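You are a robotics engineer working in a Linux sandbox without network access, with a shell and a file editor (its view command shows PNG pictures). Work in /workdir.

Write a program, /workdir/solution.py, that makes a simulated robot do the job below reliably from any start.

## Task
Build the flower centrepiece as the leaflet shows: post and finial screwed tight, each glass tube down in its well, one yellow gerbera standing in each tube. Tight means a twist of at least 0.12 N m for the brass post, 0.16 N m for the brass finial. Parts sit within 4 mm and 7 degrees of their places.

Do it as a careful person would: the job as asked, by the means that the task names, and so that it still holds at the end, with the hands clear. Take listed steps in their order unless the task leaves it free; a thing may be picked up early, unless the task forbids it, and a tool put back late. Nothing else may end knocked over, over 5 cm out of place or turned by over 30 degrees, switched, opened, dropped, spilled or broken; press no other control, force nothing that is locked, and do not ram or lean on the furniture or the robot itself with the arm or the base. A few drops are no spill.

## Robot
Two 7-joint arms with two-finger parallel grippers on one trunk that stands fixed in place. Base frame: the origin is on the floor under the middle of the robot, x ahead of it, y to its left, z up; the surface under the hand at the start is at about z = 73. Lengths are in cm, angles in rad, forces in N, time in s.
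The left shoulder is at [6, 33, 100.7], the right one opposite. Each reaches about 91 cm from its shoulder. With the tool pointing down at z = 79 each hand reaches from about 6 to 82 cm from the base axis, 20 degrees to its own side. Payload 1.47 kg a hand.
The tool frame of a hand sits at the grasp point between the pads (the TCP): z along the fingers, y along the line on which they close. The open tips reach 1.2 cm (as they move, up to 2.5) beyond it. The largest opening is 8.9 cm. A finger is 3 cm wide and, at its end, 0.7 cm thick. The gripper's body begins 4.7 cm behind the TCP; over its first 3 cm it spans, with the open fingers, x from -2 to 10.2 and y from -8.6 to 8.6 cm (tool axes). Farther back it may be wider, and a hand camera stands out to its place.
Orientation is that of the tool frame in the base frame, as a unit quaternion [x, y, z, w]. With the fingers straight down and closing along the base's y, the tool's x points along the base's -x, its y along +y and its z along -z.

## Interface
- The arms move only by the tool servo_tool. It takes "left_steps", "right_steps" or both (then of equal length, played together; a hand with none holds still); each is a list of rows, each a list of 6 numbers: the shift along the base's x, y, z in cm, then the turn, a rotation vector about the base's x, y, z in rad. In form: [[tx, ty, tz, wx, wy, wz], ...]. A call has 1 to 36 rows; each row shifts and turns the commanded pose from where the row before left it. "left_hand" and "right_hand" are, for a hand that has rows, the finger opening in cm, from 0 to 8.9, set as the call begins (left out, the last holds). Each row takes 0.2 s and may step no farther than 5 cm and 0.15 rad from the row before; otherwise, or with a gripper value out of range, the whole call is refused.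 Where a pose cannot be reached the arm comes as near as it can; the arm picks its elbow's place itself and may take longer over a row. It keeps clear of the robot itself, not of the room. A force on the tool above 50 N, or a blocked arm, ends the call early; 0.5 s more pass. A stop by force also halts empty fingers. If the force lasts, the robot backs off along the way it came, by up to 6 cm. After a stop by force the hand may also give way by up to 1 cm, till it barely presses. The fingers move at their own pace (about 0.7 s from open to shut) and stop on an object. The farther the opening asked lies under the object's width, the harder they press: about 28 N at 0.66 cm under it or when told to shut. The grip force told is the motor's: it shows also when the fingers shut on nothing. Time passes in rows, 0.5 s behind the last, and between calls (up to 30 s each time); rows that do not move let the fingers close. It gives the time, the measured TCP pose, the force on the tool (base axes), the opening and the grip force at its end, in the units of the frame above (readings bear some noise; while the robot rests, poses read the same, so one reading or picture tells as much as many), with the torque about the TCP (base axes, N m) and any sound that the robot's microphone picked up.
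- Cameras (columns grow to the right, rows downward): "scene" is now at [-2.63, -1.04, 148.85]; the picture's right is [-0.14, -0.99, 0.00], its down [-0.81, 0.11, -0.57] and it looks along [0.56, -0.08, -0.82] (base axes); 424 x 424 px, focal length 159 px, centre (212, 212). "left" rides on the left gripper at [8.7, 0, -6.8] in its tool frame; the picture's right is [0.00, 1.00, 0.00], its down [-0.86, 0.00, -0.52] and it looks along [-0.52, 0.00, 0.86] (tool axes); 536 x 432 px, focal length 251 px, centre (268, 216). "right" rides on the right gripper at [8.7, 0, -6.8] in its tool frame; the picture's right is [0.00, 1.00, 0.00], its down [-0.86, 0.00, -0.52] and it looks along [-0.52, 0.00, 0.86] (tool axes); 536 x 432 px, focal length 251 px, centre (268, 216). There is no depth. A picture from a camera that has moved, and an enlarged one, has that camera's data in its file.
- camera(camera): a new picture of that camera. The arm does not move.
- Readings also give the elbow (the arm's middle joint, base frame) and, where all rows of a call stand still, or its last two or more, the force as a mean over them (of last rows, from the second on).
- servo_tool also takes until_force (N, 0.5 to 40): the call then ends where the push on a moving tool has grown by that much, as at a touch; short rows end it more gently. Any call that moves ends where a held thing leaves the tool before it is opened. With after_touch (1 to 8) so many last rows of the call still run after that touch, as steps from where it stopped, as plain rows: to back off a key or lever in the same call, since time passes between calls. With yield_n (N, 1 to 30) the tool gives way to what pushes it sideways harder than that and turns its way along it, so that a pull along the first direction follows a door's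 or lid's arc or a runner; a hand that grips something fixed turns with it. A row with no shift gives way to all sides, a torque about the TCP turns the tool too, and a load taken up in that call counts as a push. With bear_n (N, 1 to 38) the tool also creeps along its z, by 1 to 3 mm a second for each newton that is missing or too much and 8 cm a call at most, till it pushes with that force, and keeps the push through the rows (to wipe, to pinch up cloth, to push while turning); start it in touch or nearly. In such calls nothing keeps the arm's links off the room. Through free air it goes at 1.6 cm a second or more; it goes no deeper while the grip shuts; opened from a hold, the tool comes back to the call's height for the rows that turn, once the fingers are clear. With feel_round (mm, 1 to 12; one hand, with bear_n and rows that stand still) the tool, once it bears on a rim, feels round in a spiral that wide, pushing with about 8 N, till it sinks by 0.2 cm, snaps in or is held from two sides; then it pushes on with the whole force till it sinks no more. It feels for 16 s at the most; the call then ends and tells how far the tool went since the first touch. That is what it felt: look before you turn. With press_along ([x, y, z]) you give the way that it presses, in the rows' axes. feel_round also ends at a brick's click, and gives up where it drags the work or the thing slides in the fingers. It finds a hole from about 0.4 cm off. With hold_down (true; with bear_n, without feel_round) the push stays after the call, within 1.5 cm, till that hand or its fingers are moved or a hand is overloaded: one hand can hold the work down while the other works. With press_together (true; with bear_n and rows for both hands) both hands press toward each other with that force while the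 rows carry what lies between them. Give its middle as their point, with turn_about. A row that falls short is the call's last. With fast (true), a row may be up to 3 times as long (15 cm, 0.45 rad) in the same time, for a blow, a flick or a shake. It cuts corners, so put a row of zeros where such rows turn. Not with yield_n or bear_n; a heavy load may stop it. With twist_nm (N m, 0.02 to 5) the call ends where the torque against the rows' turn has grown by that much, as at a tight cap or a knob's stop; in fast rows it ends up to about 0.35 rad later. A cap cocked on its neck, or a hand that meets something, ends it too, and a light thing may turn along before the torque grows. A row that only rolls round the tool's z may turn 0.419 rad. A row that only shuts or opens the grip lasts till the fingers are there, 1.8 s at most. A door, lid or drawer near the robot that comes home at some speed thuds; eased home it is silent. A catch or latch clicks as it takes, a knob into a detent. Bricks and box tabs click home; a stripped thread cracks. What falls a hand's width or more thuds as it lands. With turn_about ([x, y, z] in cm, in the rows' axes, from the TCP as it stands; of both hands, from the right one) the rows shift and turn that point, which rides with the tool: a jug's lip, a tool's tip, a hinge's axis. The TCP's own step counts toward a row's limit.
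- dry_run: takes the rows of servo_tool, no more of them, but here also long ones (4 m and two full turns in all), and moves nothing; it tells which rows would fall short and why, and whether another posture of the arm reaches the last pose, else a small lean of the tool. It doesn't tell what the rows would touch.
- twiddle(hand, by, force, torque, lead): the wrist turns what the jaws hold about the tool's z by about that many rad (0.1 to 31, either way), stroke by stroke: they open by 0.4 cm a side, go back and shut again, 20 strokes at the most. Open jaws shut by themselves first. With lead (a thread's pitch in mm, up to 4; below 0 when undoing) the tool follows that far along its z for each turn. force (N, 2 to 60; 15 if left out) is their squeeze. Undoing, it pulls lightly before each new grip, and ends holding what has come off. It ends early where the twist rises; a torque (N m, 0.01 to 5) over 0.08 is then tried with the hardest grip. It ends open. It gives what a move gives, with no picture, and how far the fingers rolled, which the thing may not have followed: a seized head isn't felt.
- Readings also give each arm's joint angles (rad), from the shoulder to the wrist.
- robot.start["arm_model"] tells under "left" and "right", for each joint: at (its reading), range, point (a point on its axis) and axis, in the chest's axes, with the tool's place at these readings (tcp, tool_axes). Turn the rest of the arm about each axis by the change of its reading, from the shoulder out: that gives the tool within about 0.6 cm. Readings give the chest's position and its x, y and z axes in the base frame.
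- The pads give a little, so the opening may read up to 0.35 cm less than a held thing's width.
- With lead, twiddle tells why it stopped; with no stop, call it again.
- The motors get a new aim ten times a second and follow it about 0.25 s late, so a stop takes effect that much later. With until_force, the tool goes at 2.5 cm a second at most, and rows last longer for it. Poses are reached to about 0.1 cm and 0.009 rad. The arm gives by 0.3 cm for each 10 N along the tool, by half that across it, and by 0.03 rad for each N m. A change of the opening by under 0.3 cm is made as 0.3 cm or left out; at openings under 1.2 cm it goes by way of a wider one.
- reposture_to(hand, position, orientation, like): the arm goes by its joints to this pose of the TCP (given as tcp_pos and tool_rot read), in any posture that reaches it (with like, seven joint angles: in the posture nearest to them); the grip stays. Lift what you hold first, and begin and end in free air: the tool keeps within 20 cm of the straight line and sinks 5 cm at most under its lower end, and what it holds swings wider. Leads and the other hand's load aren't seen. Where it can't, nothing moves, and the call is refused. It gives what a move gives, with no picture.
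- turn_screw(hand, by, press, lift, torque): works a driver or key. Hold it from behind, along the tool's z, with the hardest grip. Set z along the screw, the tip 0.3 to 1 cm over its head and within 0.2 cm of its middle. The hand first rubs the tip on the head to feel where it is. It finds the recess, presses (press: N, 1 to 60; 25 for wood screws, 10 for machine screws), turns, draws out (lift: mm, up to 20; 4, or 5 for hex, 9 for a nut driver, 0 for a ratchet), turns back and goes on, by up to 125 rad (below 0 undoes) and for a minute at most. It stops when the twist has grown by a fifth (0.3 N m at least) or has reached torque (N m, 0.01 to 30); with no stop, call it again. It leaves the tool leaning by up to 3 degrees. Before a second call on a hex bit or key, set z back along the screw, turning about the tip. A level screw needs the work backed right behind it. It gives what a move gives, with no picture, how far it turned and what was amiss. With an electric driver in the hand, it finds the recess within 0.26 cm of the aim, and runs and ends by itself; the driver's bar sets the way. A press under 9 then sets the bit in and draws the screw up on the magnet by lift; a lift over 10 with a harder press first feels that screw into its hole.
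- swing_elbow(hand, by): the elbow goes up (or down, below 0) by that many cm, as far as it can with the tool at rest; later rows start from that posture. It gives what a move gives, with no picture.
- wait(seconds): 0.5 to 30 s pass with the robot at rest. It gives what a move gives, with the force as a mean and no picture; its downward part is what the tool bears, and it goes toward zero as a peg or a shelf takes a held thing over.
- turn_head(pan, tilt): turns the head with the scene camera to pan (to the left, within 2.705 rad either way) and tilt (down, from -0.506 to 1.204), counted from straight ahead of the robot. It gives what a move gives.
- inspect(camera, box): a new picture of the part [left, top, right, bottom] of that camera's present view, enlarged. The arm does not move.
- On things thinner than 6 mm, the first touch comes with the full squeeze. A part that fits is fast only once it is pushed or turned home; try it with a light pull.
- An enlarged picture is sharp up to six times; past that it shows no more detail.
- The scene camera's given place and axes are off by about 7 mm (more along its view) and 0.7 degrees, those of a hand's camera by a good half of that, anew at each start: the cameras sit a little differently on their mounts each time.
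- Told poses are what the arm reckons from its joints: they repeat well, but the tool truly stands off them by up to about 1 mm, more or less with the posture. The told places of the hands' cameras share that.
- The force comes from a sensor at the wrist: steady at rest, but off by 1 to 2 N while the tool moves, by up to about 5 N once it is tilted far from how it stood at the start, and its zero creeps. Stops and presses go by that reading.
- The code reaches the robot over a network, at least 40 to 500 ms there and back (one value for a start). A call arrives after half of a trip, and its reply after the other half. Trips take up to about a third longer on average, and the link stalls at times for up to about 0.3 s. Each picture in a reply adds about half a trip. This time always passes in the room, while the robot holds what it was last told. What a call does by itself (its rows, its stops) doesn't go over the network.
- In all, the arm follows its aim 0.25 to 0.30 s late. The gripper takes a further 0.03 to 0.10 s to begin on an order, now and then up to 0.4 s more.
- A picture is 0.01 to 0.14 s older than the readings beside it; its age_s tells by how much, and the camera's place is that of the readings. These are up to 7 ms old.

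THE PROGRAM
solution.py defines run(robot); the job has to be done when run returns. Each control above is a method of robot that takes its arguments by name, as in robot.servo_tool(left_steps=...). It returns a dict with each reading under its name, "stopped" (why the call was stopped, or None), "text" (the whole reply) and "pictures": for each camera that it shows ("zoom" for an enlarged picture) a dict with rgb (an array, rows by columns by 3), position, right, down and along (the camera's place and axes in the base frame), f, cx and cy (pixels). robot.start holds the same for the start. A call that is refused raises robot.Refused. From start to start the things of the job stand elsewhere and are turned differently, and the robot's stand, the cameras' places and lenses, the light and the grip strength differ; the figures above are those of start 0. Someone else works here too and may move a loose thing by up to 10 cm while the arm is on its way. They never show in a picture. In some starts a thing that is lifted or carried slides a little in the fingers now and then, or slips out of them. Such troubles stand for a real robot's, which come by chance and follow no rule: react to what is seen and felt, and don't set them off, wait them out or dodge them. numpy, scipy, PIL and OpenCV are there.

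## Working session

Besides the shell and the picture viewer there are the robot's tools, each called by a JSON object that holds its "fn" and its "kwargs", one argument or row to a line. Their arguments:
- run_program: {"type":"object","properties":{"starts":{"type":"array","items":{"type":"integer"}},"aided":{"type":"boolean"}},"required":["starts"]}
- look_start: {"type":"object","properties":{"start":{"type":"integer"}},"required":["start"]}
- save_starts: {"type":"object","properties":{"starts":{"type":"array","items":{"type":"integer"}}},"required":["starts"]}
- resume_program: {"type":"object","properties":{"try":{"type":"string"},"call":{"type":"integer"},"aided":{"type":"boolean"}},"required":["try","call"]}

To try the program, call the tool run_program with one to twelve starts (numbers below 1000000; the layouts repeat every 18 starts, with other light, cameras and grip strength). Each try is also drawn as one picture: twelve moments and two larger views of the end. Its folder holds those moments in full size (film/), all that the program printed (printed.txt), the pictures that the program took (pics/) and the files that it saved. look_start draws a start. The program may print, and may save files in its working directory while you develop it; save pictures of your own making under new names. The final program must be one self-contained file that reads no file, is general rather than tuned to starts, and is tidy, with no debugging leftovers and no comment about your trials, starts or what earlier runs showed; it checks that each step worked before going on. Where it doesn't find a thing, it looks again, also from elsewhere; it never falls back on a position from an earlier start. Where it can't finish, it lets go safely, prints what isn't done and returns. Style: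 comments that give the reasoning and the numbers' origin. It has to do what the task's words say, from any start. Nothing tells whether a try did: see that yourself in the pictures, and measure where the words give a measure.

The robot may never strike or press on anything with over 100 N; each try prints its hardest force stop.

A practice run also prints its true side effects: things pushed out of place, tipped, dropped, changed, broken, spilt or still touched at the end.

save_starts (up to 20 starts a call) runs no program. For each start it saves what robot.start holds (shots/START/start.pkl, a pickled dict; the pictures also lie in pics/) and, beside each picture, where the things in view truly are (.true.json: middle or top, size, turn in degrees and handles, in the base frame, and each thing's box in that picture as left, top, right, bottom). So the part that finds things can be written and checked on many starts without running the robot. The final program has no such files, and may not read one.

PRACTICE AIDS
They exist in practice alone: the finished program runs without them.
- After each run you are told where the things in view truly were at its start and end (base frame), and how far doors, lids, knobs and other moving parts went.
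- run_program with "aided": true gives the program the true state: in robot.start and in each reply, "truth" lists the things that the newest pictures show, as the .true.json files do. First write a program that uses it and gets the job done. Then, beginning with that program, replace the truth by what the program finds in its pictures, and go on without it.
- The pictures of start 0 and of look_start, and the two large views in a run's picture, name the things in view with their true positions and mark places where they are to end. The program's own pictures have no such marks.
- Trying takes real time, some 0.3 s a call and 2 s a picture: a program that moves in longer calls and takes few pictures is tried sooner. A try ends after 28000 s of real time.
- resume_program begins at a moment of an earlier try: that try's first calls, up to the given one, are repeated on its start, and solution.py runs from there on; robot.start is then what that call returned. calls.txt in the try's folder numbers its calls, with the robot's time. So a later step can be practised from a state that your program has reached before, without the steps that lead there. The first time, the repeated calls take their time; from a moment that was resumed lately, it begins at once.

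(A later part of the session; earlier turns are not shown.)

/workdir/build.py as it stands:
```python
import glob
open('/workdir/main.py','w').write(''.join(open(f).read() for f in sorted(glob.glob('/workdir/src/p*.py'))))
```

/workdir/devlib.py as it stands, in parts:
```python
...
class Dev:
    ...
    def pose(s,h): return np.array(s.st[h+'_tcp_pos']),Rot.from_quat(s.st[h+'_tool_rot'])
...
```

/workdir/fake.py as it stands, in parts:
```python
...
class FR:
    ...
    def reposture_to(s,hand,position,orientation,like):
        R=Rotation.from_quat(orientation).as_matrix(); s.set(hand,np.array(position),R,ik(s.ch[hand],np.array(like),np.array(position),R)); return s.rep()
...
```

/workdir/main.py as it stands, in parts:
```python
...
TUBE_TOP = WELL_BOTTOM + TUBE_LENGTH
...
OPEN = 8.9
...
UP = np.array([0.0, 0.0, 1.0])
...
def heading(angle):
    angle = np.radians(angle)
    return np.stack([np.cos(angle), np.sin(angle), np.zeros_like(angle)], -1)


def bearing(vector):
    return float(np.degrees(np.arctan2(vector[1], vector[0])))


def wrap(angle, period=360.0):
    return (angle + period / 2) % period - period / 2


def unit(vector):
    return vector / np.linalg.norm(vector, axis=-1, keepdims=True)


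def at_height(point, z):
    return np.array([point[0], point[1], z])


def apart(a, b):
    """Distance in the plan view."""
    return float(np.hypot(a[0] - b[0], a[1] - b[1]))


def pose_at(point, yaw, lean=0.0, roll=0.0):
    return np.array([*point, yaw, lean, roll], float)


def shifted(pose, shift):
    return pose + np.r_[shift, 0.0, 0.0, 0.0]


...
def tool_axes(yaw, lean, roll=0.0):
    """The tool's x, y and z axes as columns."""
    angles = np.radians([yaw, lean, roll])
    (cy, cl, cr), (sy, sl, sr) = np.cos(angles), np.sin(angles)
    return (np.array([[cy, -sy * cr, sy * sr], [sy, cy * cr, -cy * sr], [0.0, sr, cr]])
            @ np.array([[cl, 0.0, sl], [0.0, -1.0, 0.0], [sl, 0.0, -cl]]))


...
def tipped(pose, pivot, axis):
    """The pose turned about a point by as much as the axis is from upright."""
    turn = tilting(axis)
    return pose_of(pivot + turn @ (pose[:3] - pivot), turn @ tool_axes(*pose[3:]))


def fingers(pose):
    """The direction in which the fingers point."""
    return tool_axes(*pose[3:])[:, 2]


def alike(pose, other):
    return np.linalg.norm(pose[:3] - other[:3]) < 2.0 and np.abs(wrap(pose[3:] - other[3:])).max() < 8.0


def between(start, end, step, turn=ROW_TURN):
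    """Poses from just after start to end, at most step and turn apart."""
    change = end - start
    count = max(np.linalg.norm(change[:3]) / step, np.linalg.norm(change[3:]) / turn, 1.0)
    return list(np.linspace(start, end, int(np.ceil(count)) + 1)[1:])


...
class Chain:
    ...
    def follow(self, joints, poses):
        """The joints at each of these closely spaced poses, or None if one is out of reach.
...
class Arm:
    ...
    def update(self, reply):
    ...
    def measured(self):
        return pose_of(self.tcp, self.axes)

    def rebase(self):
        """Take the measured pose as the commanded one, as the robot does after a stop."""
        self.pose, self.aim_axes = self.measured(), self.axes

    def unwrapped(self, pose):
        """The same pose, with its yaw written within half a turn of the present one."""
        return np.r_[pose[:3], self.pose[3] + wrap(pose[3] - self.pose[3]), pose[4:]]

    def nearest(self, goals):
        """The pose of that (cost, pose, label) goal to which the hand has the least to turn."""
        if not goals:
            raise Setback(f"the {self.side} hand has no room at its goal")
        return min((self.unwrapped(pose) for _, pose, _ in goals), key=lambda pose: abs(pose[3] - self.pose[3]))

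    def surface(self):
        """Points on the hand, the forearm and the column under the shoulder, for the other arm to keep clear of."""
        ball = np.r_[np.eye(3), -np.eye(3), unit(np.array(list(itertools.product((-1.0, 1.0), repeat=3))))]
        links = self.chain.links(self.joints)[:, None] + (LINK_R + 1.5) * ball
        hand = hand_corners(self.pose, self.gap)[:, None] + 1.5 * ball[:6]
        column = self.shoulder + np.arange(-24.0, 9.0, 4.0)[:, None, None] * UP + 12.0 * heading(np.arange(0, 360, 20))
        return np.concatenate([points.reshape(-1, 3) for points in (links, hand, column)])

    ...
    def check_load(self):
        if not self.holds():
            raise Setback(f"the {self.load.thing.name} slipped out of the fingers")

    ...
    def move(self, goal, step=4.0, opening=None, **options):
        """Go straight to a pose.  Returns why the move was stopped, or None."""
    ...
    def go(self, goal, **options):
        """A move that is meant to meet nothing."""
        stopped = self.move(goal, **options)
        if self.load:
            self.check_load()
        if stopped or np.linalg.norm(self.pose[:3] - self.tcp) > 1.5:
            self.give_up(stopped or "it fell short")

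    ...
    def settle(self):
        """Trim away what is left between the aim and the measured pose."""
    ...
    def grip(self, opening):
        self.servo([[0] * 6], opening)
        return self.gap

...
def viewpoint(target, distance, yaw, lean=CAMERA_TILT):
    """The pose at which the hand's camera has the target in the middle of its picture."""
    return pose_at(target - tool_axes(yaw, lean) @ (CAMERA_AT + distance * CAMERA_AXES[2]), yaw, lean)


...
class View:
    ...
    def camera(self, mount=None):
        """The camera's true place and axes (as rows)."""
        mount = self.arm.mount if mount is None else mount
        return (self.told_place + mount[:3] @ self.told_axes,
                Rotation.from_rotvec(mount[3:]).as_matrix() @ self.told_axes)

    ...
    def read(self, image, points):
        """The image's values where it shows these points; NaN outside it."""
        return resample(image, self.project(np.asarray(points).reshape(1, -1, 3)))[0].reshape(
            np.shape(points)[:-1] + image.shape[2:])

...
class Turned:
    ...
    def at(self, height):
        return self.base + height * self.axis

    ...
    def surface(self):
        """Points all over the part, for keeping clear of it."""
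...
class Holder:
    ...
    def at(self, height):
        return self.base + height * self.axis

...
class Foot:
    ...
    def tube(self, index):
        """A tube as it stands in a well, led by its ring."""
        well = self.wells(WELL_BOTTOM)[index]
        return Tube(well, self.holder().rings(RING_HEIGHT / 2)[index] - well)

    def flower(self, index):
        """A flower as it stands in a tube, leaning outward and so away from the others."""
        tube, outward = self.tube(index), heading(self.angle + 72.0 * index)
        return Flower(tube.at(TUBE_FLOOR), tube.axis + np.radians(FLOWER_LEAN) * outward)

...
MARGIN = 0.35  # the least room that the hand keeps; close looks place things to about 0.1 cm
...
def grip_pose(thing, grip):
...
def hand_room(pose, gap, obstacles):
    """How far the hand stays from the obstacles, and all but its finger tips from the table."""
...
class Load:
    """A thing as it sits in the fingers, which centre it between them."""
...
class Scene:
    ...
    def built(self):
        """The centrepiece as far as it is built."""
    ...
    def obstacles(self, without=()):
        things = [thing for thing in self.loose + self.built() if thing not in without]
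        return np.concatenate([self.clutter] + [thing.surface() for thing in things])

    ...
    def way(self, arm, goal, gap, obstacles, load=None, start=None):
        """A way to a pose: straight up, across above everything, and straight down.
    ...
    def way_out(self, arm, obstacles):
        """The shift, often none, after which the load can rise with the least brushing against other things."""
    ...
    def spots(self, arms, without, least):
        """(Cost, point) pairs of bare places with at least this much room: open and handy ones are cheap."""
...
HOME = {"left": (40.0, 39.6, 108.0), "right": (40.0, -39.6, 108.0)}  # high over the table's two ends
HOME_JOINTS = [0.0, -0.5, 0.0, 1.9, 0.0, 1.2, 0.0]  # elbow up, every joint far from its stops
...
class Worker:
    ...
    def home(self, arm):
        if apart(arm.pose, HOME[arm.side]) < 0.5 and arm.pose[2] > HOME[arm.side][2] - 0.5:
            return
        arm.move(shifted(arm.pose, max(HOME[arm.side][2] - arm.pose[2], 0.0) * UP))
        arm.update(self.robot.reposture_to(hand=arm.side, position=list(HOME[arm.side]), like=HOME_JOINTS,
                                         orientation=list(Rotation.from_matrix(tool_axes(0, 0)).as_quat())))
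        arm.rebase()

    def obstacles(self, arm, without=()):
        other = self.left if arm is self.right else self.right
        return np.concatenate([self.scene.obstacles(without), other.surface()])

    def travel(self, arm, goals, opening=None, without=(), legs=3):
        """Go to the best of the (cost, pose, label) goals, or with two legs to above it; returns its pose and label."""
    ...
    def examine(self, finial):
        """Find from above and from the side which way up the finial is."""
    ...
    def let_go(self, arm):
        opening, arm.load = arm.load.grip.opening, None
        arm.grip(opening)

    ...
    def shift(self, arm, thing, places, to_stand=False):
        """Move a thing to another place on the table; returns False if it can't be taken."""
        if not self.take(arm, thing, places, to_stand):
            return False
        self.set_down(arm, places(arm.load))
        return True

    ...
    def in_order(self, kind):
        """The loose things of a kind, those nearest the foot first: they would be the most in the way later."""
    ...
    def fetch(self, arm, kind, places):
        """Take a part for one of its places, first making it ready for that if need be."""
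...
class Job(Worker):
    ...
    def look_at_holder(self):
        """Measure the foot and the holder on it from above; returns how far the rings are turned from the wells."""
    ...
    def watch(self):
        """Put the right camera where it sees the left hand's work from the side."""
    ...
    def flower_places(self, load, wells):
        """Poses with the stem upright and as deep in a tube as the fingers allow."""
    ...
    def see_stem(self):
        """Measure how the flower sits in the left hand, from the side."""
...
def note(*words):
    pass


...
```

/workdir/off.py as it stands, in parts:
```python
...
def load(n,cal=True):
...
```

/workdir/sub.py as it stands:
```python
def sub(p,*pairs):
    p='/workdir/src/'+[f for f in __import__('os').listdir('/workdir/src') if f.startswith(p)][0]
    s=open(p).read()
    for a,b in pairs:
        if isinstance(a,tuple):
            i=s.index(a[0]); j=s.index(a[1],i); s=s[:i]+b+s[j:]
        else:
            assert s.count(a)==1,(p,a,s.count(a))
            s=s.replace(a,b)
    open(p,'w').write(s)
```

View /workdir/runs/028_start3/film.png

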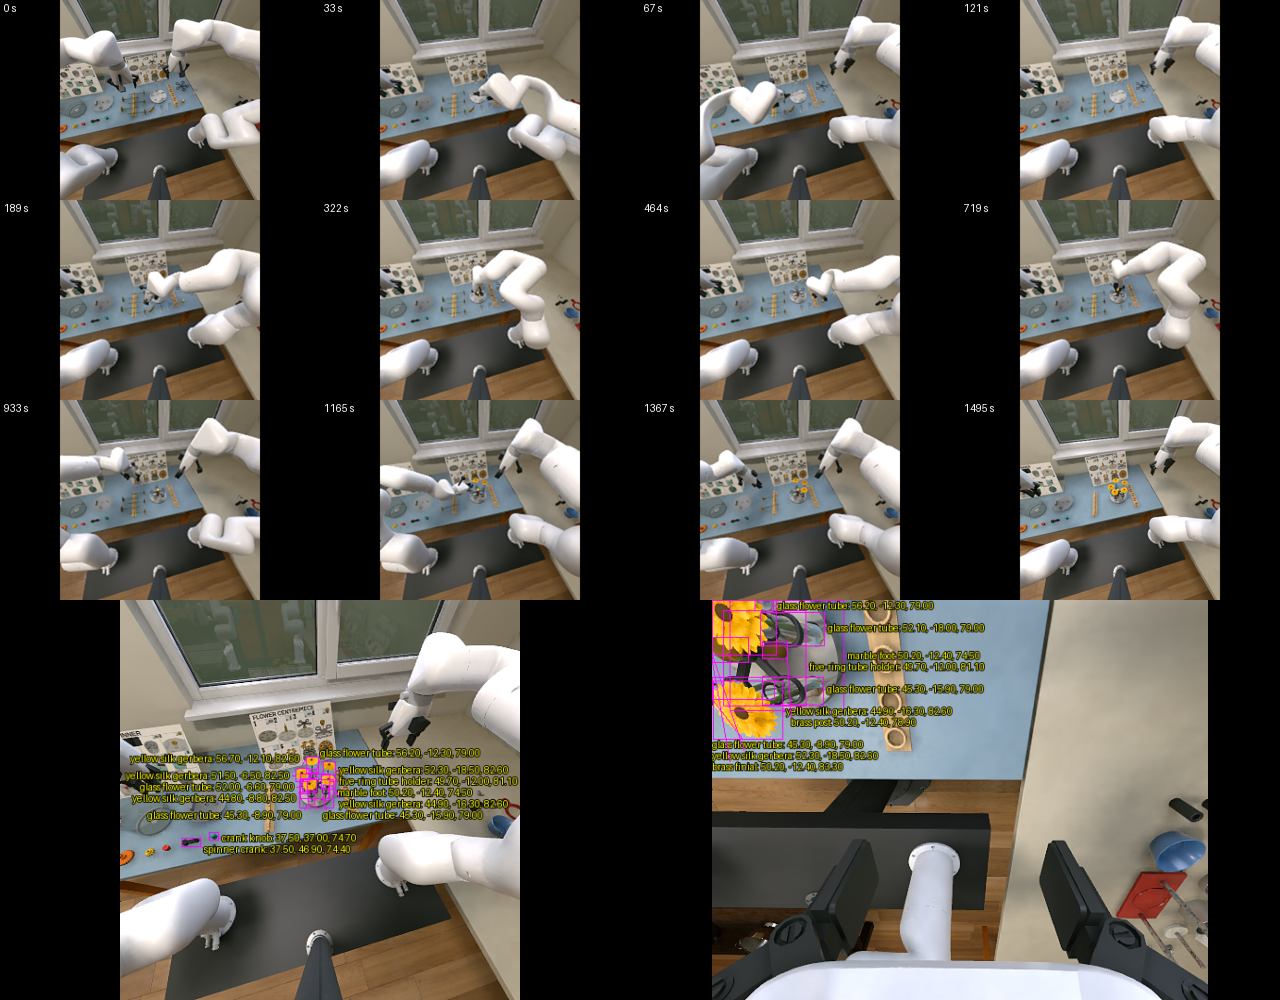

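```bash
cd /workdir; cat > /tmp/e.py <<'EOF'
import sys; sys.path.insert(0,'/workdir')
from sub import sub
sub('p6',
(('    def way_out(','    def spots('),'''    def way_out(self, arm, obstacles):
        """The poses, mostly none, by which a load that fell under the centrepiece's overhang gets out before it rises."""
        tree, points = KDTree(np.concatenate([part.surface() for part in self.built()])), arm.load.surface(arm.pose)

        def brushes(rise, aside):
            path = np.r_[np.linspace(0.5 * UP, rise * UP, 10), np.linspace(rise * UP, rise * UP + aside, 25),
                         aside + np.arange(rise, 20.0, 0.5)[:, None] * UP]
            return (tree.query(points + path[:, None], distance_upper_bound=0.5)[0] < 0.5).sum()

        if not brushes(1.0, 0.0 * UP):
            return []
        ways = [(rise, far * heading(way)) for far in (2.0, 4.0, 8.0, 12.0) for way in np.arange(0.0, 360.0, 30.0)
                for rise in (0.5, 2.0, 5.0)] + [(5.0, 0.0 * UP)]
        for rise, aside in sorted(ways, key=lambda way: brushes(*way) + np.linalg.norm(way[1]) - way[0]):
            up, out = shifted(arm.pose, rise * UP), shifted(arm.pose, rise * UP + aside)
            path = between(arm.pose, up, 1.0) + between(up, out, 1.0) + between(out, shifted(out, 15.0 * UP), 2.5)
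            if arm.chain.follow(arm.joints, path) and all(hand_room(pose, arm.gap, obstacles) > MARGIN for pose in path):
                return [up, out]
        return []

'''),
('''        lean, roll = grip_pose(flower, grip)[4:]
        if -45.0 < lean < 85.0 and abs(roll) < 46.0:
''','''        lean, roll = grip_pose(flower, grip)[4:]
        # Turned about, the hand plants with its camera and its wrist underneath, which need the height of a good tilt.
        if -45.0 < lean < 85.0 and abs(roll) < 46.0 and not (to_stand and turn and tilt < 18.0):
'''))
sub('p7',
('''        shift = scene.way_out(arm, self.obstacles(arm))
        if shift.any():
            note("way out", shift.round(1))
            arm.go(shifted(arm.pose, shift), step=1.0, until_force=8.0)
''','''        for pose in scene.way_out(arm, self.obstacles(arm)):
            note("way out", (pose - arm.pose).round(1))
            arm.go(pose, step=1.0, until_force=8.0)
'''),
(('    def home(self','    def obstacles('),'''    def home(self, arm):
        goal = pose_at(HOME[arm.side], 0.0)
        if apart(arm.pose, goal) < 0.5 and arm.pose[2] > goal[2] - 0.5:
            return
        arm.move(shifted(arm.pose, max(goal[2] - arm.pose[2], 0.0) * UP))
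        try:
            arm.reposture(goal, HOME_JOINTS)
        except self.robot.Refused:  # by its joints the hand would stray too far: bring it there straight first
            arm.rebase()
            arm.move(arm.unwrapped(goal))
            with contextlib.suppress(self.robot.Refused):
                arm.reposture(goal, HOME_JOINTS)
            arm.rebase()

'''),
('''            if kind is Finial:
                self.examine(self.in_order(kind)[0])
''','''            if kind is Finial:
                self.examine(self.in_order(kind)[0])
            if kind is Flower:
                self.watch()
'''),
('''    def overview(self''','''    def watch(self):
        """Put the right camera where it sees the left hand's work from the side."""
        target = at_height(self.scene.foot.base, TUBE_TOP + 8.0)
        goals = [(abs(yaw + 125) / 40 + abs(lean + 20) / 30, viewpoint(target, 34.0, yaw, lean), None)
                 for yaw in (-125.0, -110.0, -140.0, -95.0) for lean in (-20.0, -10.0, 0.0)]
        if not any(alike(pose, self.right.pose) for _, pose, _ in goals):
            self.home(self.left)
            self.travel(self.right, goals, OPEN)

    def overview(self'''))
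sub('p8',(('    def watch(self','    def flower_places('),''))
sub('p1',('''    def rise(self, by):''','''    def reposture(self, pose, joints):
        """Go by the joints to a pose, in the posture nearest to these."""
        orientation = Rotation.from_matrix(tool_axes(*pose[3:])).as_quat()
        self.update(self.robot.reposture_to(hand=self.side, position=pose[:3].tolist(), like=joints,
                                            orientation=orientation.tolist()))
        self.rebase()

    def rise(self, by):'''))
EOF
python3 /tmp/e.py; python3 build.py
cat > t11.py <<'EOF'
import re,glob,numpy as np
for f in sorted(glob.glob('runs/02[4-8]*/log.txt')):
    L=open(f).read().split('\n'); prev=[]
    foot=None
    for i,l in enumerate(L):
        if ' foot [' in l and 'TRUE' in l: foot=np.array(eval(re.search(r'TRUE (\[[^\]]*\])',l)[1]))
        if ' plant ' in l and 'TRUE' in l:
            m=re.findall(r'\[([^\]]*)\]',l); d=np.array(m[0].split(),float); p=np.array(m[1].split(),float); F=np.array(m[2].split(),float); est=np.array(m[3].split(),float); tr=np.array(eval(m[4])); t0=int(re.search(r'tilt (\d+)',l)[1])
            h=next((x for x in L[i+1:i+6] if ' head ' in x),None)
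            if not h: continue
            H=[(float(a),float(b),int(c)) for a,b,c in re.findall(r'\((-?[\d.]+),(-?[\d.]+) t(\d+)\)',h)]
            if not H: continue
            rel=tr[:2]-foot[:2]; me=min(H,key=lambda x:np.hypot(x[0]-rel[0],x[1]-rel[1]))
            out=np.degrees(np.arctan2(rel[1],rel[0])); way=p[3] if p[4]>0 else p[3]+180
            dirn=np.degrees(np.arctan2(me[1]-rel[1],me[0]-rel[0]))
            print(me[2],f[5:16],'touch' if 'stopped' in l else '-    ','dz %.2f'%d[2],'trz %.1f'%tr[2],'t0',t0,'r %.2f'%np.hypot(*rel),'lean %.0f'%p[4],'out-way %4.0f'%((out-way+180)%360-180),'fell-out %4.0f'%((dirn-out+180)%360-180),'F',F)
EOF
python3 t11.py | sort -n | awk '{print}' | cut -c1-130
```

```text
3 026_start32 -     dz 0.24 trz 82.6 t0 1 r 5.99 lean 82 out-way  -62 fell-out   11 F [-1.5 -1.7  3.6]
3 026_start34 -     dz 0.11 trz 82.6 t0 0 r 6.26 lean 72 out-way   98 fell-out   -0 F [-0.8  0.7  2.6]
3 026_start36 touch dz 0.25 trz 82.6 t0 0 r 6.06 lean 72 out-way  127 fell-out   13 F [-0.7  1.   0.5]
3 027_start6/ -     dz 0.15 trz 82.6 t0 0 r 6.05 lean 72 out-way   57 fell-out   -4 F [-0.2  1.5  3.8]
3 027_start6/ touch dz 0.26 trz 82.6 t0 0 r 6.17 lean 81 out-way   93 fell-out   13 F [0.5 1.1 1. ]
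3 028_start11 -     dz 0.05 trz 82.6 t0 0 r 6.20 lean 72 out-way   42 fell-out  -20 F [-0.4  1.8  1.4]
3 028_start12 -     dz 0.21 trz 82.6 t0 0 r 6.11 lean 72 out-way  157 fell-out   13 F [0.6 1.3 2.5]
3 028_start3/ -     dz 0.00 trz 82.6 t0 0 r 6.10 lean 72 out-way   62 fell-out  -16 F [0.  1.4 1.9]
3 028_start4/ -     dz 0.15 trz 82.6 t0 0 r 6.13 lean 72 out-way   54 fell-out   20 F [ 1.6 -2.3  2.9]
3 028_start6/ -     dz 0.23 trz 82.6 t0 0 r 6.17 lean 81 out-way   88 fell-out    9 F [0.3 1.4 2. ]
3 028_start6/ touch dz 0.10 trz 82.6 t0 0 r 6.01 lean 72 out-way  176 fell-out   -7 F [0.5 0.9 1.1]
4 026_start19 -     dz 0.02 trz 82.6 t0 0 r 6.14 lean 72 out-way -119 fell-out   29 F [ 1.1  1.3 -0.6]
4 026_start19 -     dz 0.26 trz 82.6 t0 0 r 6.01 lean 72 out-way  -58 fell-out   21 F [0.6 1.4 1.5]
4 026_start30 -     dz 0.11 trz 82.6 t0 0 r 6.02 lean -72 out-way   39 fell-out   -5 F [-0.8  0.9  1.4]
4 026_start30 -     dz 0.12 trz 82.6 t0 0 r 5.97 lean 74 out-way  156 fell-out   20 F [-1.2  0.6  1.3]
4 026_start30 -     dz 0.22 trz 82.6 t0 0 r 6.02 lean 81 out-way  -40 fell-out    5 F [-1.   0.4  0. ]
4 026_start32 -     dz 0.04 trz 82.6 t0 0 r 6.04 lean 72 out-way  113 fell-out  -20 F [-1.2 -1.6  2.4]
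4 026_start32 -     dz 0.14 trz 82.6 t0 0 r 6.13 lean 82 out-way  179 fell-out   26 F [-1.1 -1.6  0.7]
4 026_start32 -     dz 0.15 trz 82.6 t0 0 r 6.01 lean 72 out-way -101 fell-out   19 F [-1.3 -1.4  0.7]
4 026_start34 -     dz 0.12 trz 82.6 t0 0 r 6.07 lean 72 out-way   36 fell-out  -22 F [-0.7  0.4  2.4]
4 026_start36 -     dz 0.06 trz 82.6 t0 0 r 6.02 lean 72 out-way   70 fell-out   14 F [-0.9  0.4  2.4]
4 026_start36 touch dz 0.26 trz 82.6 t0 0 r 5.88 lean 90 out-way  168 fell-out   13 F [-0.7  0.7  1. ]
4 027_start3/ -     dz -0.02 trz 82.6 t0 0 r 5.91 lean -72 out-way  -36 fell-out   -0 F [ 0.2  0.8 -0.5]
4 027_start3/ -     dz 0.06 trz 82.6 t0 0 r 6.00 lean 72 out-way   56 fell-out   -1 F [-0.2  1.2  1.4]
4 027_start5/ -     dz 0.07 trz 82.6 t0 0 r 6.12 lean 62 out-way -104 fell-out   93 F [-0.5 -0.1 -0.1]
4 027_start5/ -     dz 0.27 trz 82.6 t0 1 r 5.95 lean 81 out-way   74 fell-out  -15 F [-0.6  0.8  2.5]
4 028_start12 -     dz 0.15 trz 82.6 t0 1 r 6.04 lean 72 out-way   91 fell-out  -14 F [0.6 1.5 1.8]
4 028_start12 -     dz 0.17 trz 82.6 t0 0 r 6.14 lean 72 out-way -128 fell-out   25 F [0.6 1.4 0.3]
4 028_start5/ -     dz 0.08 trz 82.6 t0 0 r 6.04 lean 72 out-way   41 fell-out   13 F [0.  0.4 1.4]
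4 028_start5/ -     dz 0.18 trz 82.6 t0 0 r 5.84 lean 72 out-way  -62 fell-out   14 F [-0.2  0.7  2.7]
4 028_start5/ -     dz 0.20 trz 82.6 t0 0 r 6.02 lean 81 out-way   93 fell-out   -3 F [0.1 0.4 0.5]
4 028_start6/ -     dz 0.08 trz 82.6 t0 0 r 6.04 lean 72 out-way   78 fell-out  -15 F [0.5 0.2 1.7]
4 028_start7/ -     dz 0.33 trz 82.6 t0 0 r 5.95 lean 81 out-way  -40 fell-out   -9 F [0.4 0.3 2.6]
4 028_start7/ touch dz 0.73 trz 82.6 t0 0 r 6.04 lean 72 out-way   47 fell-out    7 F [ 0.6 -0.2  0.6]
5 026_start19 -     dz 0.13 trz 82.6 t0 0 r 5.85 lean -72 out-way   40 fell-out   13 F [ 0.7  0.6 -0.6]
5 026_start19 -     dz 0.13 trz 82.6 t0 0 r 6.08 lean 72 out-way  156 fell-out  -15 F [ 0.7  1.5 -1. ]
5 026_start30 -     dz 0.12 trz 82.6 t0 0 r 5.97 lean 72 out-way -126 fell-out    2 F [-1.2  0.5  0.6]
5 026_start31 -     dz 0.07 trz 82.7 t0 0 r 5.70 lean 72 out-way   36 fell-out   16 F [ 0.1  0.6 -0.6]
5 026_start31 -     dz 0.16 trz 82.7 t0 0 r 6.04 lean 72 out-way  -41 fell-out   64 F [ 0.2  0.5 -1. ]
5 026_start34 -     dz 0.04 trz 82.6 t0 0 r 5.99 lean 72 out-way -114 fell-out   13 F [-0.4 -0.1  2.1]
5 027_start5/ -     dz 0.13 trz 82.6 t0 0 r 5.95 lean 72 out-way  -63 fell-out   26 F [-0.4  0.2  0.7]
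5 027_start6/ -     dz 0.13 trz 82.6 t0 0 r 5.89 lean 73 out-way  -50 fell-out  -10 F [0.  1.1 2.5]
5 028_start12 -     dz 1.16 trz 83.6 t0 1 r 6.31 lean -82 out-way  -49 fell-out  -15 F [0.5 1.1 0.6]
5 028_start3/ -     dz 0.14 trz 82.6 t0 0 r 5.85 lean -72 out-way  -35 fell-out  -13 F [0.  1.4 2.3]
5 028_start4/ -     dz 0.07 trz 82.7 t0 0 r 6.13 lean 72 out-way  109 fell-out   82 F [ 1.1 -2.1  0.4]
6 026_start19 -     dz 0.12 trz 82.6 t0 0 r 5.92 lean 91 out-way  133 fell-out   19 F [0.1 1.2 0.4]
6 026_start28 -     dz 0.26 trz 82.6 t0 0 r 5.90 lean 81 out-way  -64 fell-out  -11 F [-0.8  1.2  2.7]
6 026_start31 -     dz 0.12 trz 82.7 t0 0 r 6.14 lean 81 out-way -170 fell-out  -72 F [ 0.3  0.  -0.9]
6 026_start34 -     dz 0.08 trz 82.6 t0 0 r 6.08 lean 72 out-way  169 fell-out   13 F [-0.7  0.7  2.4]
6 026_start36 -     dz 0.10 trz 82.6 t0 0 r 5.91 lean -72 out-way  -41 fell-out   -6 F [-0.8  0.5  0.3]
6 027_start2/ -     dz 0.04 trz 82.6 t0 0 r 5.99 lean 72 out-way  -40 fell-out   12 F [0.8 0.8 1.6]
6 027_start5/ -     dz 0.02 trz 82.6 t0 0 r 5.95 lean 72 out-way   35 fell-out   11 F [-0.1  0.   1.2]
6 028_start11 -     dz 0.22 trz 82.6 t0 0 r 6.05 lean 82 out-way  -58 fell-out  -91 F [-0.8  1.5  3.4]
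6 028_start3/ -     dz -0.01 trz 82.6 t0 0 r 5.94 lean 72 out-way  -64 fell-out   14 F [0.2 0.8 0.5]
6 028_start4/ -     dz 0.26 trz 82.6 t0 0 r 6.01 lean 72 out-way  176 fell-out   26 F [ 0.8 -1.6  4.1]
6 028_start5/ touch dz 0.22 trz 82.6 t0 0 r 5.92 lean 72 out-way -133 fell-out   22 F [0.  0.5 0.8]
6 028_start6/ -     dz 0.18 trz 82.6 t0 0 r 5.81 lean 72 out-way  -44 fell-out  -18 F [0.4 1.4 1.7]
7 026_start32 -     dz 0.14 trz 82.6 t0 0 r 5.90 lean 72 out-way   71 fell-out   -3 F [-0.1 -1.2  0.4]
7 026_start34 touch dz 0.40 trz 82.6 t0 0 r 5.90 lean 81 out-way  -64 fell-out  -18 F [-0.2 -0.1  0.8]
7 026_start36 touch dz 0.09 trz 82.6 t0 0 r 5.95 lean 72 out-way -104 fell-out    4 F [-1.2  0.4  0.8]
7 028_start3/ -     dz 0.13 trz 82.6 t0 0 r 6.23 lean 72 out-way  106 fell-out  125 F [0.4 1.1 0.7]
8 026_start30 -     dz 0.24 trz 82.6 t0 0 r 5.95 lean 72 out-way   89 fell-out   31 F [-1.4  0.6  1.1]
8 026_start31 -     dz 0.07 trz 82.7 t0 0 r 5.94 lean 72 out-way  117 fell-out  -23 F [ 0.4  0.4 -0.6]
8 026_start31 -     dz 0.11 trz 82.7 t0 0 r 6.31 lean 72 out-way  -99 fell-out  139 F [ 0.2  0.4 -0.7]
8 027_start6/ -     dz 0.15 trz 83.9 t0 0 r 5.90 lean 58 out-way -114 fell-out   48 F [0.3 0.8 0.3]
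8 028_start12 -     dz 0.01 trz 85.8 t0 0 r 5.96 lean 81 out-way   62 fell-out  -22 F [0.4 1.5 0.5]
8 028_start3/ touch dz 0.51 trz 82.8 t0 0 r 6.00 lean 72 out-way -177 fell-out   55 F [0.2 0.8 0.3]
8 028_start4/ -     dz 0.19 trz 82.6 t0 0 r 5.82 lean 72 out-way  -38 fell-out    7 F [ 0.1 -1.5  4. ]
8 028_start4/ touch dz 0.26 trz 82.6 t0 0 r 5.82 lean 74 out-way -116 fell-out   16 F [ 0.4 -2.1  0.9]
8 028_start6/ -     dz 0.06 trz 82.6 t0 0 r 5.81 lean 71 out-way -113 fell-out    7 F [-0.2  1.4  3.1]
```

```bash
cd /workdir; grep -H "STEP flower 1" runs/026_start3[026]/log.txt runs/028_start[346]/log.txt | cut -c1-80; cat > plantx.py <<'EOF'
"""Dev experiment: plant one flower again and again with different releases."""
import numpy as np, main
from main import *
def hook_for(variants,n):
    def hook(job,spy,note):
        def truth(foot,well):
            T=job.robot.camera(camera='scene')['truth']
            tu=min((t for t in T if 'glass' in t['name']),key=lambda t:apart(t['centre'],foot.tube(well).middle))
            g=min((t for t in T if 'gerbera' in t['name']),key=lambda t:apart(t['centre'],tu['centre']))
            d=np.array(g['centre'][:2])-tu['centre'][:2]; o=heading(foot.angle+72*well)
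            return 't%d r%+.1f s%+.1f z%.1f'%(g['tilt'],d@o[:2],np.cross(o,[*d,0])[2],g['centre'][2])
        def build():
            arm,scene=job.left,job.scene
            job.look_at_holder(); job.watch()
            job.fetch(arm,Flower,lambda load: job.flower_places(load,[0,1,2,3,4]))
            for k in range(n):
                well=(k//len(variants))%5; name,V=variants[k%len(variants)]
                foot=scene.foot; out=heading(foot.angle+72*well)
                job.travel(arm,job.flower_places(arm.load,[well]),legs=2); arm.settle(); job.see_stem()
                pose=arm.nearest(job.flower_places(arm.load,[well]))
                y=tool_axes(*pose[3:])[:,1]; side=y*np.sign(y@out)
                d=side if V.get('cage') else out
                pose=shifted(pose,V.get('bias',0)*d)
                above=TUBE_TOP+1.5-arm.load.at(pose).base[2]
                arm.go(shifted(pose,(arm.pose[2]-pose[2])*UP)); arm.go(shifted(pose,above*UP),step=2.0); arm.settle()
                st=arm.move(shifted(pose,V.get('dz',0)*UP),step=0.5,until_force=4.0)
                dz=arm.tcp[2]-pose[2]; F=arm.force.copy()
                t0=truth(foot,well)
                base=foot.flower(well).base; up=arm.pose.copy()
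                arm.move(arm.unwrapped(tipped(arm.pose,base,unit(UP+np.radians(V['lean'])*d))),step=0.2,until_force=3.0)
                load=arm.load
                if V.get('cage'):
                    arm.load=None; arm.grip(V['cage']); arm.move(shifted(arm.pose,V['go']*d),step=0.1); arm.grip(2.6)
                else: job.let_go(arm)
                arm.go(shifted(arm.pose,-3*fingers(arm.pose)),step=1.0,opening=3.8)
                note('RES',name,'well',well,'ow %4.0f'%wrap(bearing(out)-bearing(fingers(pose))),'dz %.2f'%dz,'before',t0,'AFTER',truth(foot,well))
                arm.go(shifted(up,-3*fingers(up))); arm.go(up,step=1.0); arm.grip(0.0)
                arm.load=Load(foot.flower(well),arm.measured(),load.grip); arm.load.base,arm.load.axis=load.base,load.axis
                arm.check_load()
        job.build=build
    return hook
EOF
cat > solution.py <<'EOF'
import sys; sys.path.insert(0,'/workdir')
import devrun, plantx
V=[('A',dict(lean=3.2)),('B',dict(lean=2.6,bias=0.15)),('C',dict(lean=1.8,cage=1.25,go=0.5,bias=0.1))]
def run(robot): devrun.run(robot,hook=plantx.hook_for(V,30),resume=('028_start3',CALL))
EOF
```

```text
runs/026_start30/log.txt:#482 t940 v74 STEP flower 1 
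runs/026_start32/log.txt:#514 t947 v77 STEP flower 1 
runs/026_start36/log.txt:#460 t852 v72 STEP flower 1 
runs/028_start3/log.txt:#494 t923 v74 STEP flower 1 
runs/028_start3/log.txt:#577 t1030 v95 STEP flower 1 
runs/028_start4/log.txt:#509 t1026 v77 STEP flower 1 
runs/028_start4/log.txt:#595 t1158 v98 STEP flower 1 
runs/028_start6/log.txt:#479 t929 v72 STEP flower 1 
runs/028_start6/log.txt:#581 t1072 v94 STEP flower 1 
```

```bash
cd /workdir; sed -i 's/CALL/494/' solution.py; cat solution.py
```

```text
import sys; sys.path.insert(0,'/workdir')
import devrun, plantx
V=[('A',dict(lean=3.2)),('B',dict(lean=2.6,bias=0.15)),('C',dict(lean=1.8,cage=1.25,go=0.5,bias=0.1))]
def run(robot): devrun.run(robot,hook=plantx.hook_for(V,30),resume=('028_start3',494))
```

{"fn": "resume_program", "kwargs": {
  "try": "028_start3",
  "call": 494,
  "aided": true
}}

```text
start 3: the program ran to its end; ended at 962 s after 22 calls; force stops 0; side effects: posy flower is still touched; picture: runs/029_start3/film.png
truly, at the start (base frame, cm): marble foot middle [50.3, -12.3, 74.5], turned 1.0 degrees; five-ring tube holder middle [58.5, -41.3, 73.8], turned 111.0 degrees; glass flower tube middle [33.6, -18.9, 78.0], turned 64.0 degrees; glass flower tube middle [64.0, -20.4, 78.0], turned 2.0 degrees; glass flower tube middle [32.8, -11.6, 78.0], turned 35.0 degrees; glass flower tube middle [43.4, -48.0, 78.0], turned 150.0 degrees; glass flower tube middle [66.5, -13.7, 78.0], turned 97.0 degrees; yellow silk gerbera middle [35.6, 10.6, 75.9], turned -80.0 degrees; yellow silk gerbera middle [41.6, 16.0, 75.9], turned 100.0 degrees; yellow silk gerbera middle [46.5, 9.6, 75.9], turned -80.0 degrees; yellow silk gerbera middle [52.5, 15.0, 75.9], turned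 100.0 degrees; yellow silk gerbera middle [57.5, 8.6, 75.9], turned -80.0 degrees; brass post middle [37.7, -3.9, 74.1], turned -50.0 degrees; brass finial middle [38.6, -35.0, 74.4], turned 39.0 degrees; wooden flower rest middle [46.8, 12.5, 74.6], turned -95.0 degrees; wooden tube stand middle [49.0, -27.8, 73.8], turned -90.0 degrees
truly, at the end (base frame, cm): marble foot middle [50.2, -12.4, 74.5], turned 0.0 degrees; five-ring tube holder middle [49.7, -12.0, 81.1], turned 145.0 degrees; glass flower tube middle [45.3, -15.9, 79.0], turned 65.0 degrees; glass flower tube middle [56.2, -12.3, 79.0], turned 3.0 degrees; glass flower tube middle [45.3, -8.9, 79.0], turned 35.0 degrees; glass flower tube middle [52.1, -18.0, 79.0], turned 120.0 degrees; glass flower tube middle [52.0, -6.6, 79.0], turned 127.0 degrees; yellow silk gerbera middle [35.6, 10.6, 75.9], turned -80.0 degrees; yellow silk gerbera middle [41.6, 16.0, 75.9], turned 101.0 degrees; yellow silk gerbera middle [46.5, 9.6, 75.9], turned -81.0 degrees; yellow silk gerbera middle [52.5, 15.0, 75.9], turned 102.0 degrees; yellow silk gerbera middle [35.8, 39.6, 106.6], turned 66.0 degrees; brass post middle [50.2, -12.4, 78.9], turned 1.0 degrees; brass finial middle [50.2, -12.4, 83.3], turned 6.0 degrees; crank knob middle [37.5, 37.0, 74.7], turned -90.0 degrees; spinner crank middle [37.5, 46.9, 74.4], turned -90.0 degrees
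Traceback (most recent call last):
  File "/workdir/devrun.py", line 56, in run
    try: job.build()
         ~~~~~~~~~^^
  File "/workdir/plantx.py", line 19, in build
    job.travel(arm,job.flower_places(arm.load,[well]),legs=2); arm.settle(); job.see_stem()
    ~~~~~~~~~~^^^^^^^^^^^^^^^^^^^^^^^^^^^^^^^^^^^^^^^^^^^^^^^
  File "/workdir/main.py", line 1455, in travel
    raise NoWay(f"the {arm.side} hand finds no clear way")
main.NoWay: the left hand finds no clear way
calls 514 pictures 3 time 961 cpu 3
```

```bash
cd /workdir; cat runs/029_start3/log.txt | cut -c1-200; python3 - <<'EOF'
s=open('plantx.py').read()
s=s.replace("job.fetch(arm,Flower,lambda load: job.flower_places(load,[0,1,2,3,4]))","job.fetch(arm,Flower,lambda load: job.flower_places(load,[0]) if load.grip.turn==0 else [])")
s=s.replace("""                job.travel(arm,job.flower_places(arm.load,[well]),legs=2); arm.settle(); job.see_stem()
""","""                try: job.travel(arm,job.flower_places(arm.load,[well]),legs=2)
                except NoWay: note('noway',well); continue
                arm.settle(); job.see_stem()
""")
open('plantx.py','w').write(s)
EOF
```

```text
#497 t928 v1 foot [ 50.22 -12.33  73.  ] 2.1 -1.3725360450901372 [0.71 0.25 0.31 0.25 0.29 0.25 0.71 0.65 0.6  0.62 0.73] TRUE [50.2, -12.4, 74.5] yaw 0.0 tilt 0 z [73.0, 76.1]
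#501 t939 v2 see flower [58.22 16.62 75.91] [-0.1  -0.99 -0.  ]  [0.96 0.85] TRUE [57.5, 8.6, 75.9] yaw -80.0 tilt 90 z [73.0, 78.7]
#501 t939 v2 grip flower [12.3   1.6   0.   -0.15  0.    2.6   0.  ] 
#505 t946 v3 see flower [58.18 16.68 75.74] [-0.1  -0.99 -0.01]  [0.92 0.83] TRUE [57.5, 8.6, 75.9] yaw -80.0 tilt 90 z [73.0, 78.7]
#512 t956 v3 gripped 0.57 [-0.01 -0.05 -0.04] [-0.1  0.5 -0.3] 
Traceback (most recent call last):
  File "/workdir/devrun.py", line 56, in run
    try: job.build()
         ~~~~~~~~~^^
  File "/workdir/plantx.py", line 19, in build
    job.travel(arm,job.flower_places(arm.load,[well]),legs=2); arm.settle(); job.see_stem()
    ~~~~~~~~~~^^^^^^^^^^^^^^^^^^^^^^^^^^^^^^^^^^^^^^^^^^^^^^^
  File "/workdir/main.py", line 1455, in travel
    raise NoWay(f"the {arm.side} hand finds no clear way")
main.NoWay: the left hand finds no clear way
END fin r0.0 z83.3 y6 t0; pos r0.0 z78.9 y1 t0; hol r0.6 z81.1 y1 t0; tub r6.0 z79.0 y65 t0; tub r6.0 z79.0 y3 t0; tub r6.0 z79.0 y35 t0; tub r5.9 z79.0 y120 t0; tub r6.1 z79.0 y127 t0; foo r0.0 z74.5
```

```bash
cd /workdir; sed -i 's/if load.grip.turn==0 else/if load.grip.turn==0 and abs(load.grip.lean+18)<3 else/' plantx.py
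```

```text
(no output)
```

{"fn": "resume_program", "kwargs": {
  "try": "028_start3",
  "call": 494,
  "aided": true
}}

```text
start 3: the program ran to its end; ended at 1684 s after 576 calls; force stops 0; side effects: posy flower is still touched; picture: runs/030_start3/film.png
truly, at the start (base frame, cm): marble foot middle [50.3, -12.3, 74.5], turned 1.0 degrees; five-ring tube holder middle [58.5, -41.3, 73.8], turned 111.0 degrees; glass flower tube middle [33.6, -18.9, 78.0], turned 64.0 degrees; glass flower tube middle [64.0, -20.4, 78.0], turned 2.0 degrees; glass flower tube middle [32.8, -11.6, 78.0], turned 35.0 degrees; glass flower tube middle [43.4, -48.0, 78.0], turned 150.0 degrees; glass flower tube middle [66.5, -13.7, 78.0], turned 97.0 degrees; yellow silk gerbera middle [35.6, 10.6, 75.9], turned -80.0 degrees; yellow silk gerbera middle [41.6, 16.0, 75.9], turned 100.0 degrees; yellow silk gerbera middle [46.5, 9.6, 75.9], turned -80.0 degrees; yellow silk gerbera middle [52.5, 15.0, 75.9], turned 100.0 degrees; yellow silk gerbera middle [57.5, 8.6, 75.9], turned -80.0 degrees; brass post middle [37.7, -3.9, 74.1], turned -50.0 degrees; brass finial middle [38.6, -35.0, 74.4], turned 39.0 degrees; wooden flower rest middle [46.8, 12.5, 74.6], turned -95.0 degrees; wooden tube stand middle [49.0, -27.8, 73.8], turned -90.0 degrees
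truly, at the end (base frame, cm): marble foot middle [50.2, -12.4, 74.5], turned 0.0 degrees; five-ring tube holder middle [49.7, -12.0, 81.1], turned 145.0 degrees; glass flower tube middle [45.3, -15.9, 79.0], turned 64.0 degrees; glass flower tube middle [56.2, -12.3, 79.0], turned 3.0 degrees; glass flower tube middle [45.3, -8.8, 79.0], turned 36.0 degrees; glass flower tube middle [52.1, -18.0, 79.0], turned 119.0 degrees; glass flower tube middle [52.0, -6.6, 79.0], turned 127.0 degrees; yellow silk gerbera middle [35.6, 10.6, 75.9], turned -80.0 degrees; yellow silk gerbera middle [41.6, 16.0, 75.9], turned 100.0 degrees; yellow silk gerbera middle [46.5, 9.6, 75.9], turned -80.0 degrees; yellow silk gerbera middle [52.5, 15.0, 75.9], turned 100.0 degrees; yellow silk gerbera middle [52.2, -18.1, 82.6], turned -21.0 degrees; brass post middle [50.2, -12.4, 78.9], turned 1.0 degrees; brass finial middle [50.2, -12.4, 83.3], turned 6.0 degrees; wooden tube stand middle [49.0, -27.8, 73.8], turned -90.0 degrees; centrepiece leaflet middle [81.6, -8.6, 86.3], turned -85.0 degrees
calls 1068 pictures 33 time 1683 cpu 13
```

```bash
cd /workdir; grep -E "RES|noway" runs/030_start3/log.txt | cut -d' ' -f5- | sort -s -k1,1; grep " stem " runs/030_start3/log.txt | cut -c1-140 | head -8
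```

```text
A well 0 ow   42 dz 0.11 before t0 r+0.1 s+0.2 z82.6 AFTER t4 r+0.6 s-0.0 z82.6 
A well 1 ow  114 dz -0.12 before t0 r-0.1 s+0.2 z82.6 AFTER t3 r+0.5 s+0.1 z82.6 
A well 2 ow -174 dz 0.04 before t0 r-0.1 s+0.1 z82.6 AFTER t4 r+0.6 s+0.0 z82.6 
A well 3 ow -102 dz 0.07 before t0 r-0.1 s+0.2 z82.6 AFTER t5 r+0.6 s+0.1 z82.6 
A well 4 ow  -40 dz 0.09 before t0 r-0.0 s+0.2 z82.6 AFTER t8 r+0.3 s+0.3 z82.5 
A well 0 ow   42 dz 0.03 before t0 r+0.0 s+0.1 z82.6 AFTER t3 r+0.5 s+0.2 z82.6 
A well 1 ow  114 dz -0.10 before t0 r+0.1 s+0.1 z82.6 AFTER t4 r+0.5 s+0.1 z82.6 
A well 2 ow -174 dz -0.02 before t0 r-0.1 s+0.1 z82.6 AFTER t4 r+0.6 s+0.0 z82.6 
A well 3 ow -102 dz 0.26 before t1 r-0.2 s+0.3 z82.6 AFTER t6 r+0.5 s+0.3 z82.6 
A well 4 ow  -40 dz 0.07 before t0 r+0.1 s+0.2 z82.9 AFTER t5 r+0.6 s-0.2 z82.6 
B well 0 ow   42 dz 0.09 before t0 r+0.2 s+0.2 z82.6 AFTER t8 r-0.5 s+0.0 z82.5 
B well 1 ow  114 dz -0.06 before t0 r+0.1 s+0.1 z82.6 AFTER t3 r+0.6 s+0.2 z82.6 
B well 2 ow -174 dz -0.12 before t0 r+0.2 s+0.1 z82.6 AFTER t4 r+0.7 s+0.1 z82.6 
B well 3 ow -102 dz -0.11 before t0 r+0.0 s+0.2 z82.6 AFTER t4 r+0.6 s+0.1 z82.6 
B well 4 ow  -35 dz 0.31 before t0 r+0.3 s+0.1 z82.6 AFTER t6 r-0.3 s-0.4 z82.5 
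B well 0 ow   42 dz 0.12 before t0 r+0.2 s+0.1 z82.6 AFTER t3 r+0.6 s+0.1 z82.6 
B well 1 ow  114 dz 0.11 before t0 r+0.2 s+0.2 z82.9 AFTER t3 r+0.6 s+0.2 z82.6 
B well 2 ow -174 dz 0.08 before t0 r+0.2 s+0.1 z82.8 AFTER t3 r+0.6 s+0.2 z82.6 
B well 3 ow -102 dz -0.06 before t0 r+0.0 s+0.2 z82.6 AFTER t3 r+0.5 s+0.2 z82.6 
B well 4 ow  -40 dz 0.12 before t1 r+0.3 s+0.2 z82.6 AFTER t6 r-0.2 s-0.6 z82.5 
C well 0 ow   42 dz -0.02 before t0 r+0.1 s+0.2 z82.7 AFTER t5 r-0.5 s+0.3 z82.6 
C well 1 ow  114 dz 0.08 before t0 r+0.1 s+0.1 z82.7 AFTER t3 r+0.5 s-0.1 z82.6 
C well 2 ow -174 dz 0.09 before t0 r-0.0 s+0.2 z82.6 AFTER t3 r+0.1 s+0.6 z82.6 
C well 3 ow -102 dz 0.05 before t0 r-0.0 s+0.3 z82.8 AFTER t4 r+0.6 s+0.3 z82.6 
C well 4 ow  -40 dz -0.05 before t0 r+0.0 s+0.1 z82.7 AFTER t4 r+0.5 s-0.4 z82.6 
C well 0 ow   42 dz -0.01 before t0 r+0.1 s+0.3 z82.6 AFTER t3 r+0.3 s+0.5 z82.6 
C well 1 ow  114 dz 0.08 before t0 r+0.1 s+0.1 z82.6 AFTER t3 r+0.6 s-0.2 z82.6 
C well 2 ow -174 dz 0.31 before t0 r+0.1 s+0.3 z82.6 AFTER t3 r+0.1 s+0.6 z82.6 
C well 3 ow -102 dz -0.09 before t0 r-0.0 s+0.3 z82.6 AFTER t4 r+0.5 s+0.2 z82.6 
C well 4 ow  -30 dz -0.10 before t0 r+0.2 s+0.0 z82.7 AFTER t5 r-0.3 s-0.5 z82.6 
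#516 t964 v4 stem [ 0.16 -0.42  0.02] [[0.96 0.9 ]] est [ 56.15 -12.11  94.92] TRUE [56.0, -11.9, 94.8] yaw -25.0 tilt 1 z [86.6, 103.1]
#535 t988 v5 stem [ 0.2   0.7  -0.06] [[0.96 0.83]] est [ 56.19 -12.11  95.21] TRUE [56.6, -12.4, 94.9] yaw -22.0 tilt 3 z [86.5, 103.3]
#554 t1013 v6 stem [-0.08 -0.91  0.08] [[0.96 0.83]] est [ 56.3  -12.17  95.05] TRUE [55.9, -11.8, 94.9] yaw -20.0 tilt 5 z [86.4, 103.4]
#574 t1039 v7 stem [-0.34 -0.68  0.07] [[0.96 0.85]] est [51.85 -6.52 95.3 ] TRUE [51.5, -6.2, 94.9] yaw -20.0 tilt 4 z [86.5, 103.3]
#593 t1064 v8 stem [-0.04 -0.05 -0.  ] [[0.96 0.83]] est [51.87 -6.49 95.3 ] TRUE [51.8, -6.4, 95.0] yaw -19.0 tilt 0 z [86.8, 103.2]
#614 t1090 v9 stem [ 0.22  0.51 -0.06] [[0.96 0.85]] est [51.8  -6.58 95.32] TRUE [52.1, -6.8, 95.0] yaw -18.0 tilt 3 z [86.6, 103.4]
#634 t1116 v10 stem [-0.01  0.04  0.01] [[0.94 0.85]] est [45.21 -8.93 95.26] TRUE [45.3, -9.0, 94.9] yaw -18.0 tilt 0 z [86.7, 103.1]
#651 t1139 v11 stem [-0.33 -0.81  0.07] [[0.9  0.88]] est [45.19 -8.92 95.28] TRUE [44.7, -8.5, 94.9] yaw -17.0 tilt 4 z [86.5, 103.3]
```

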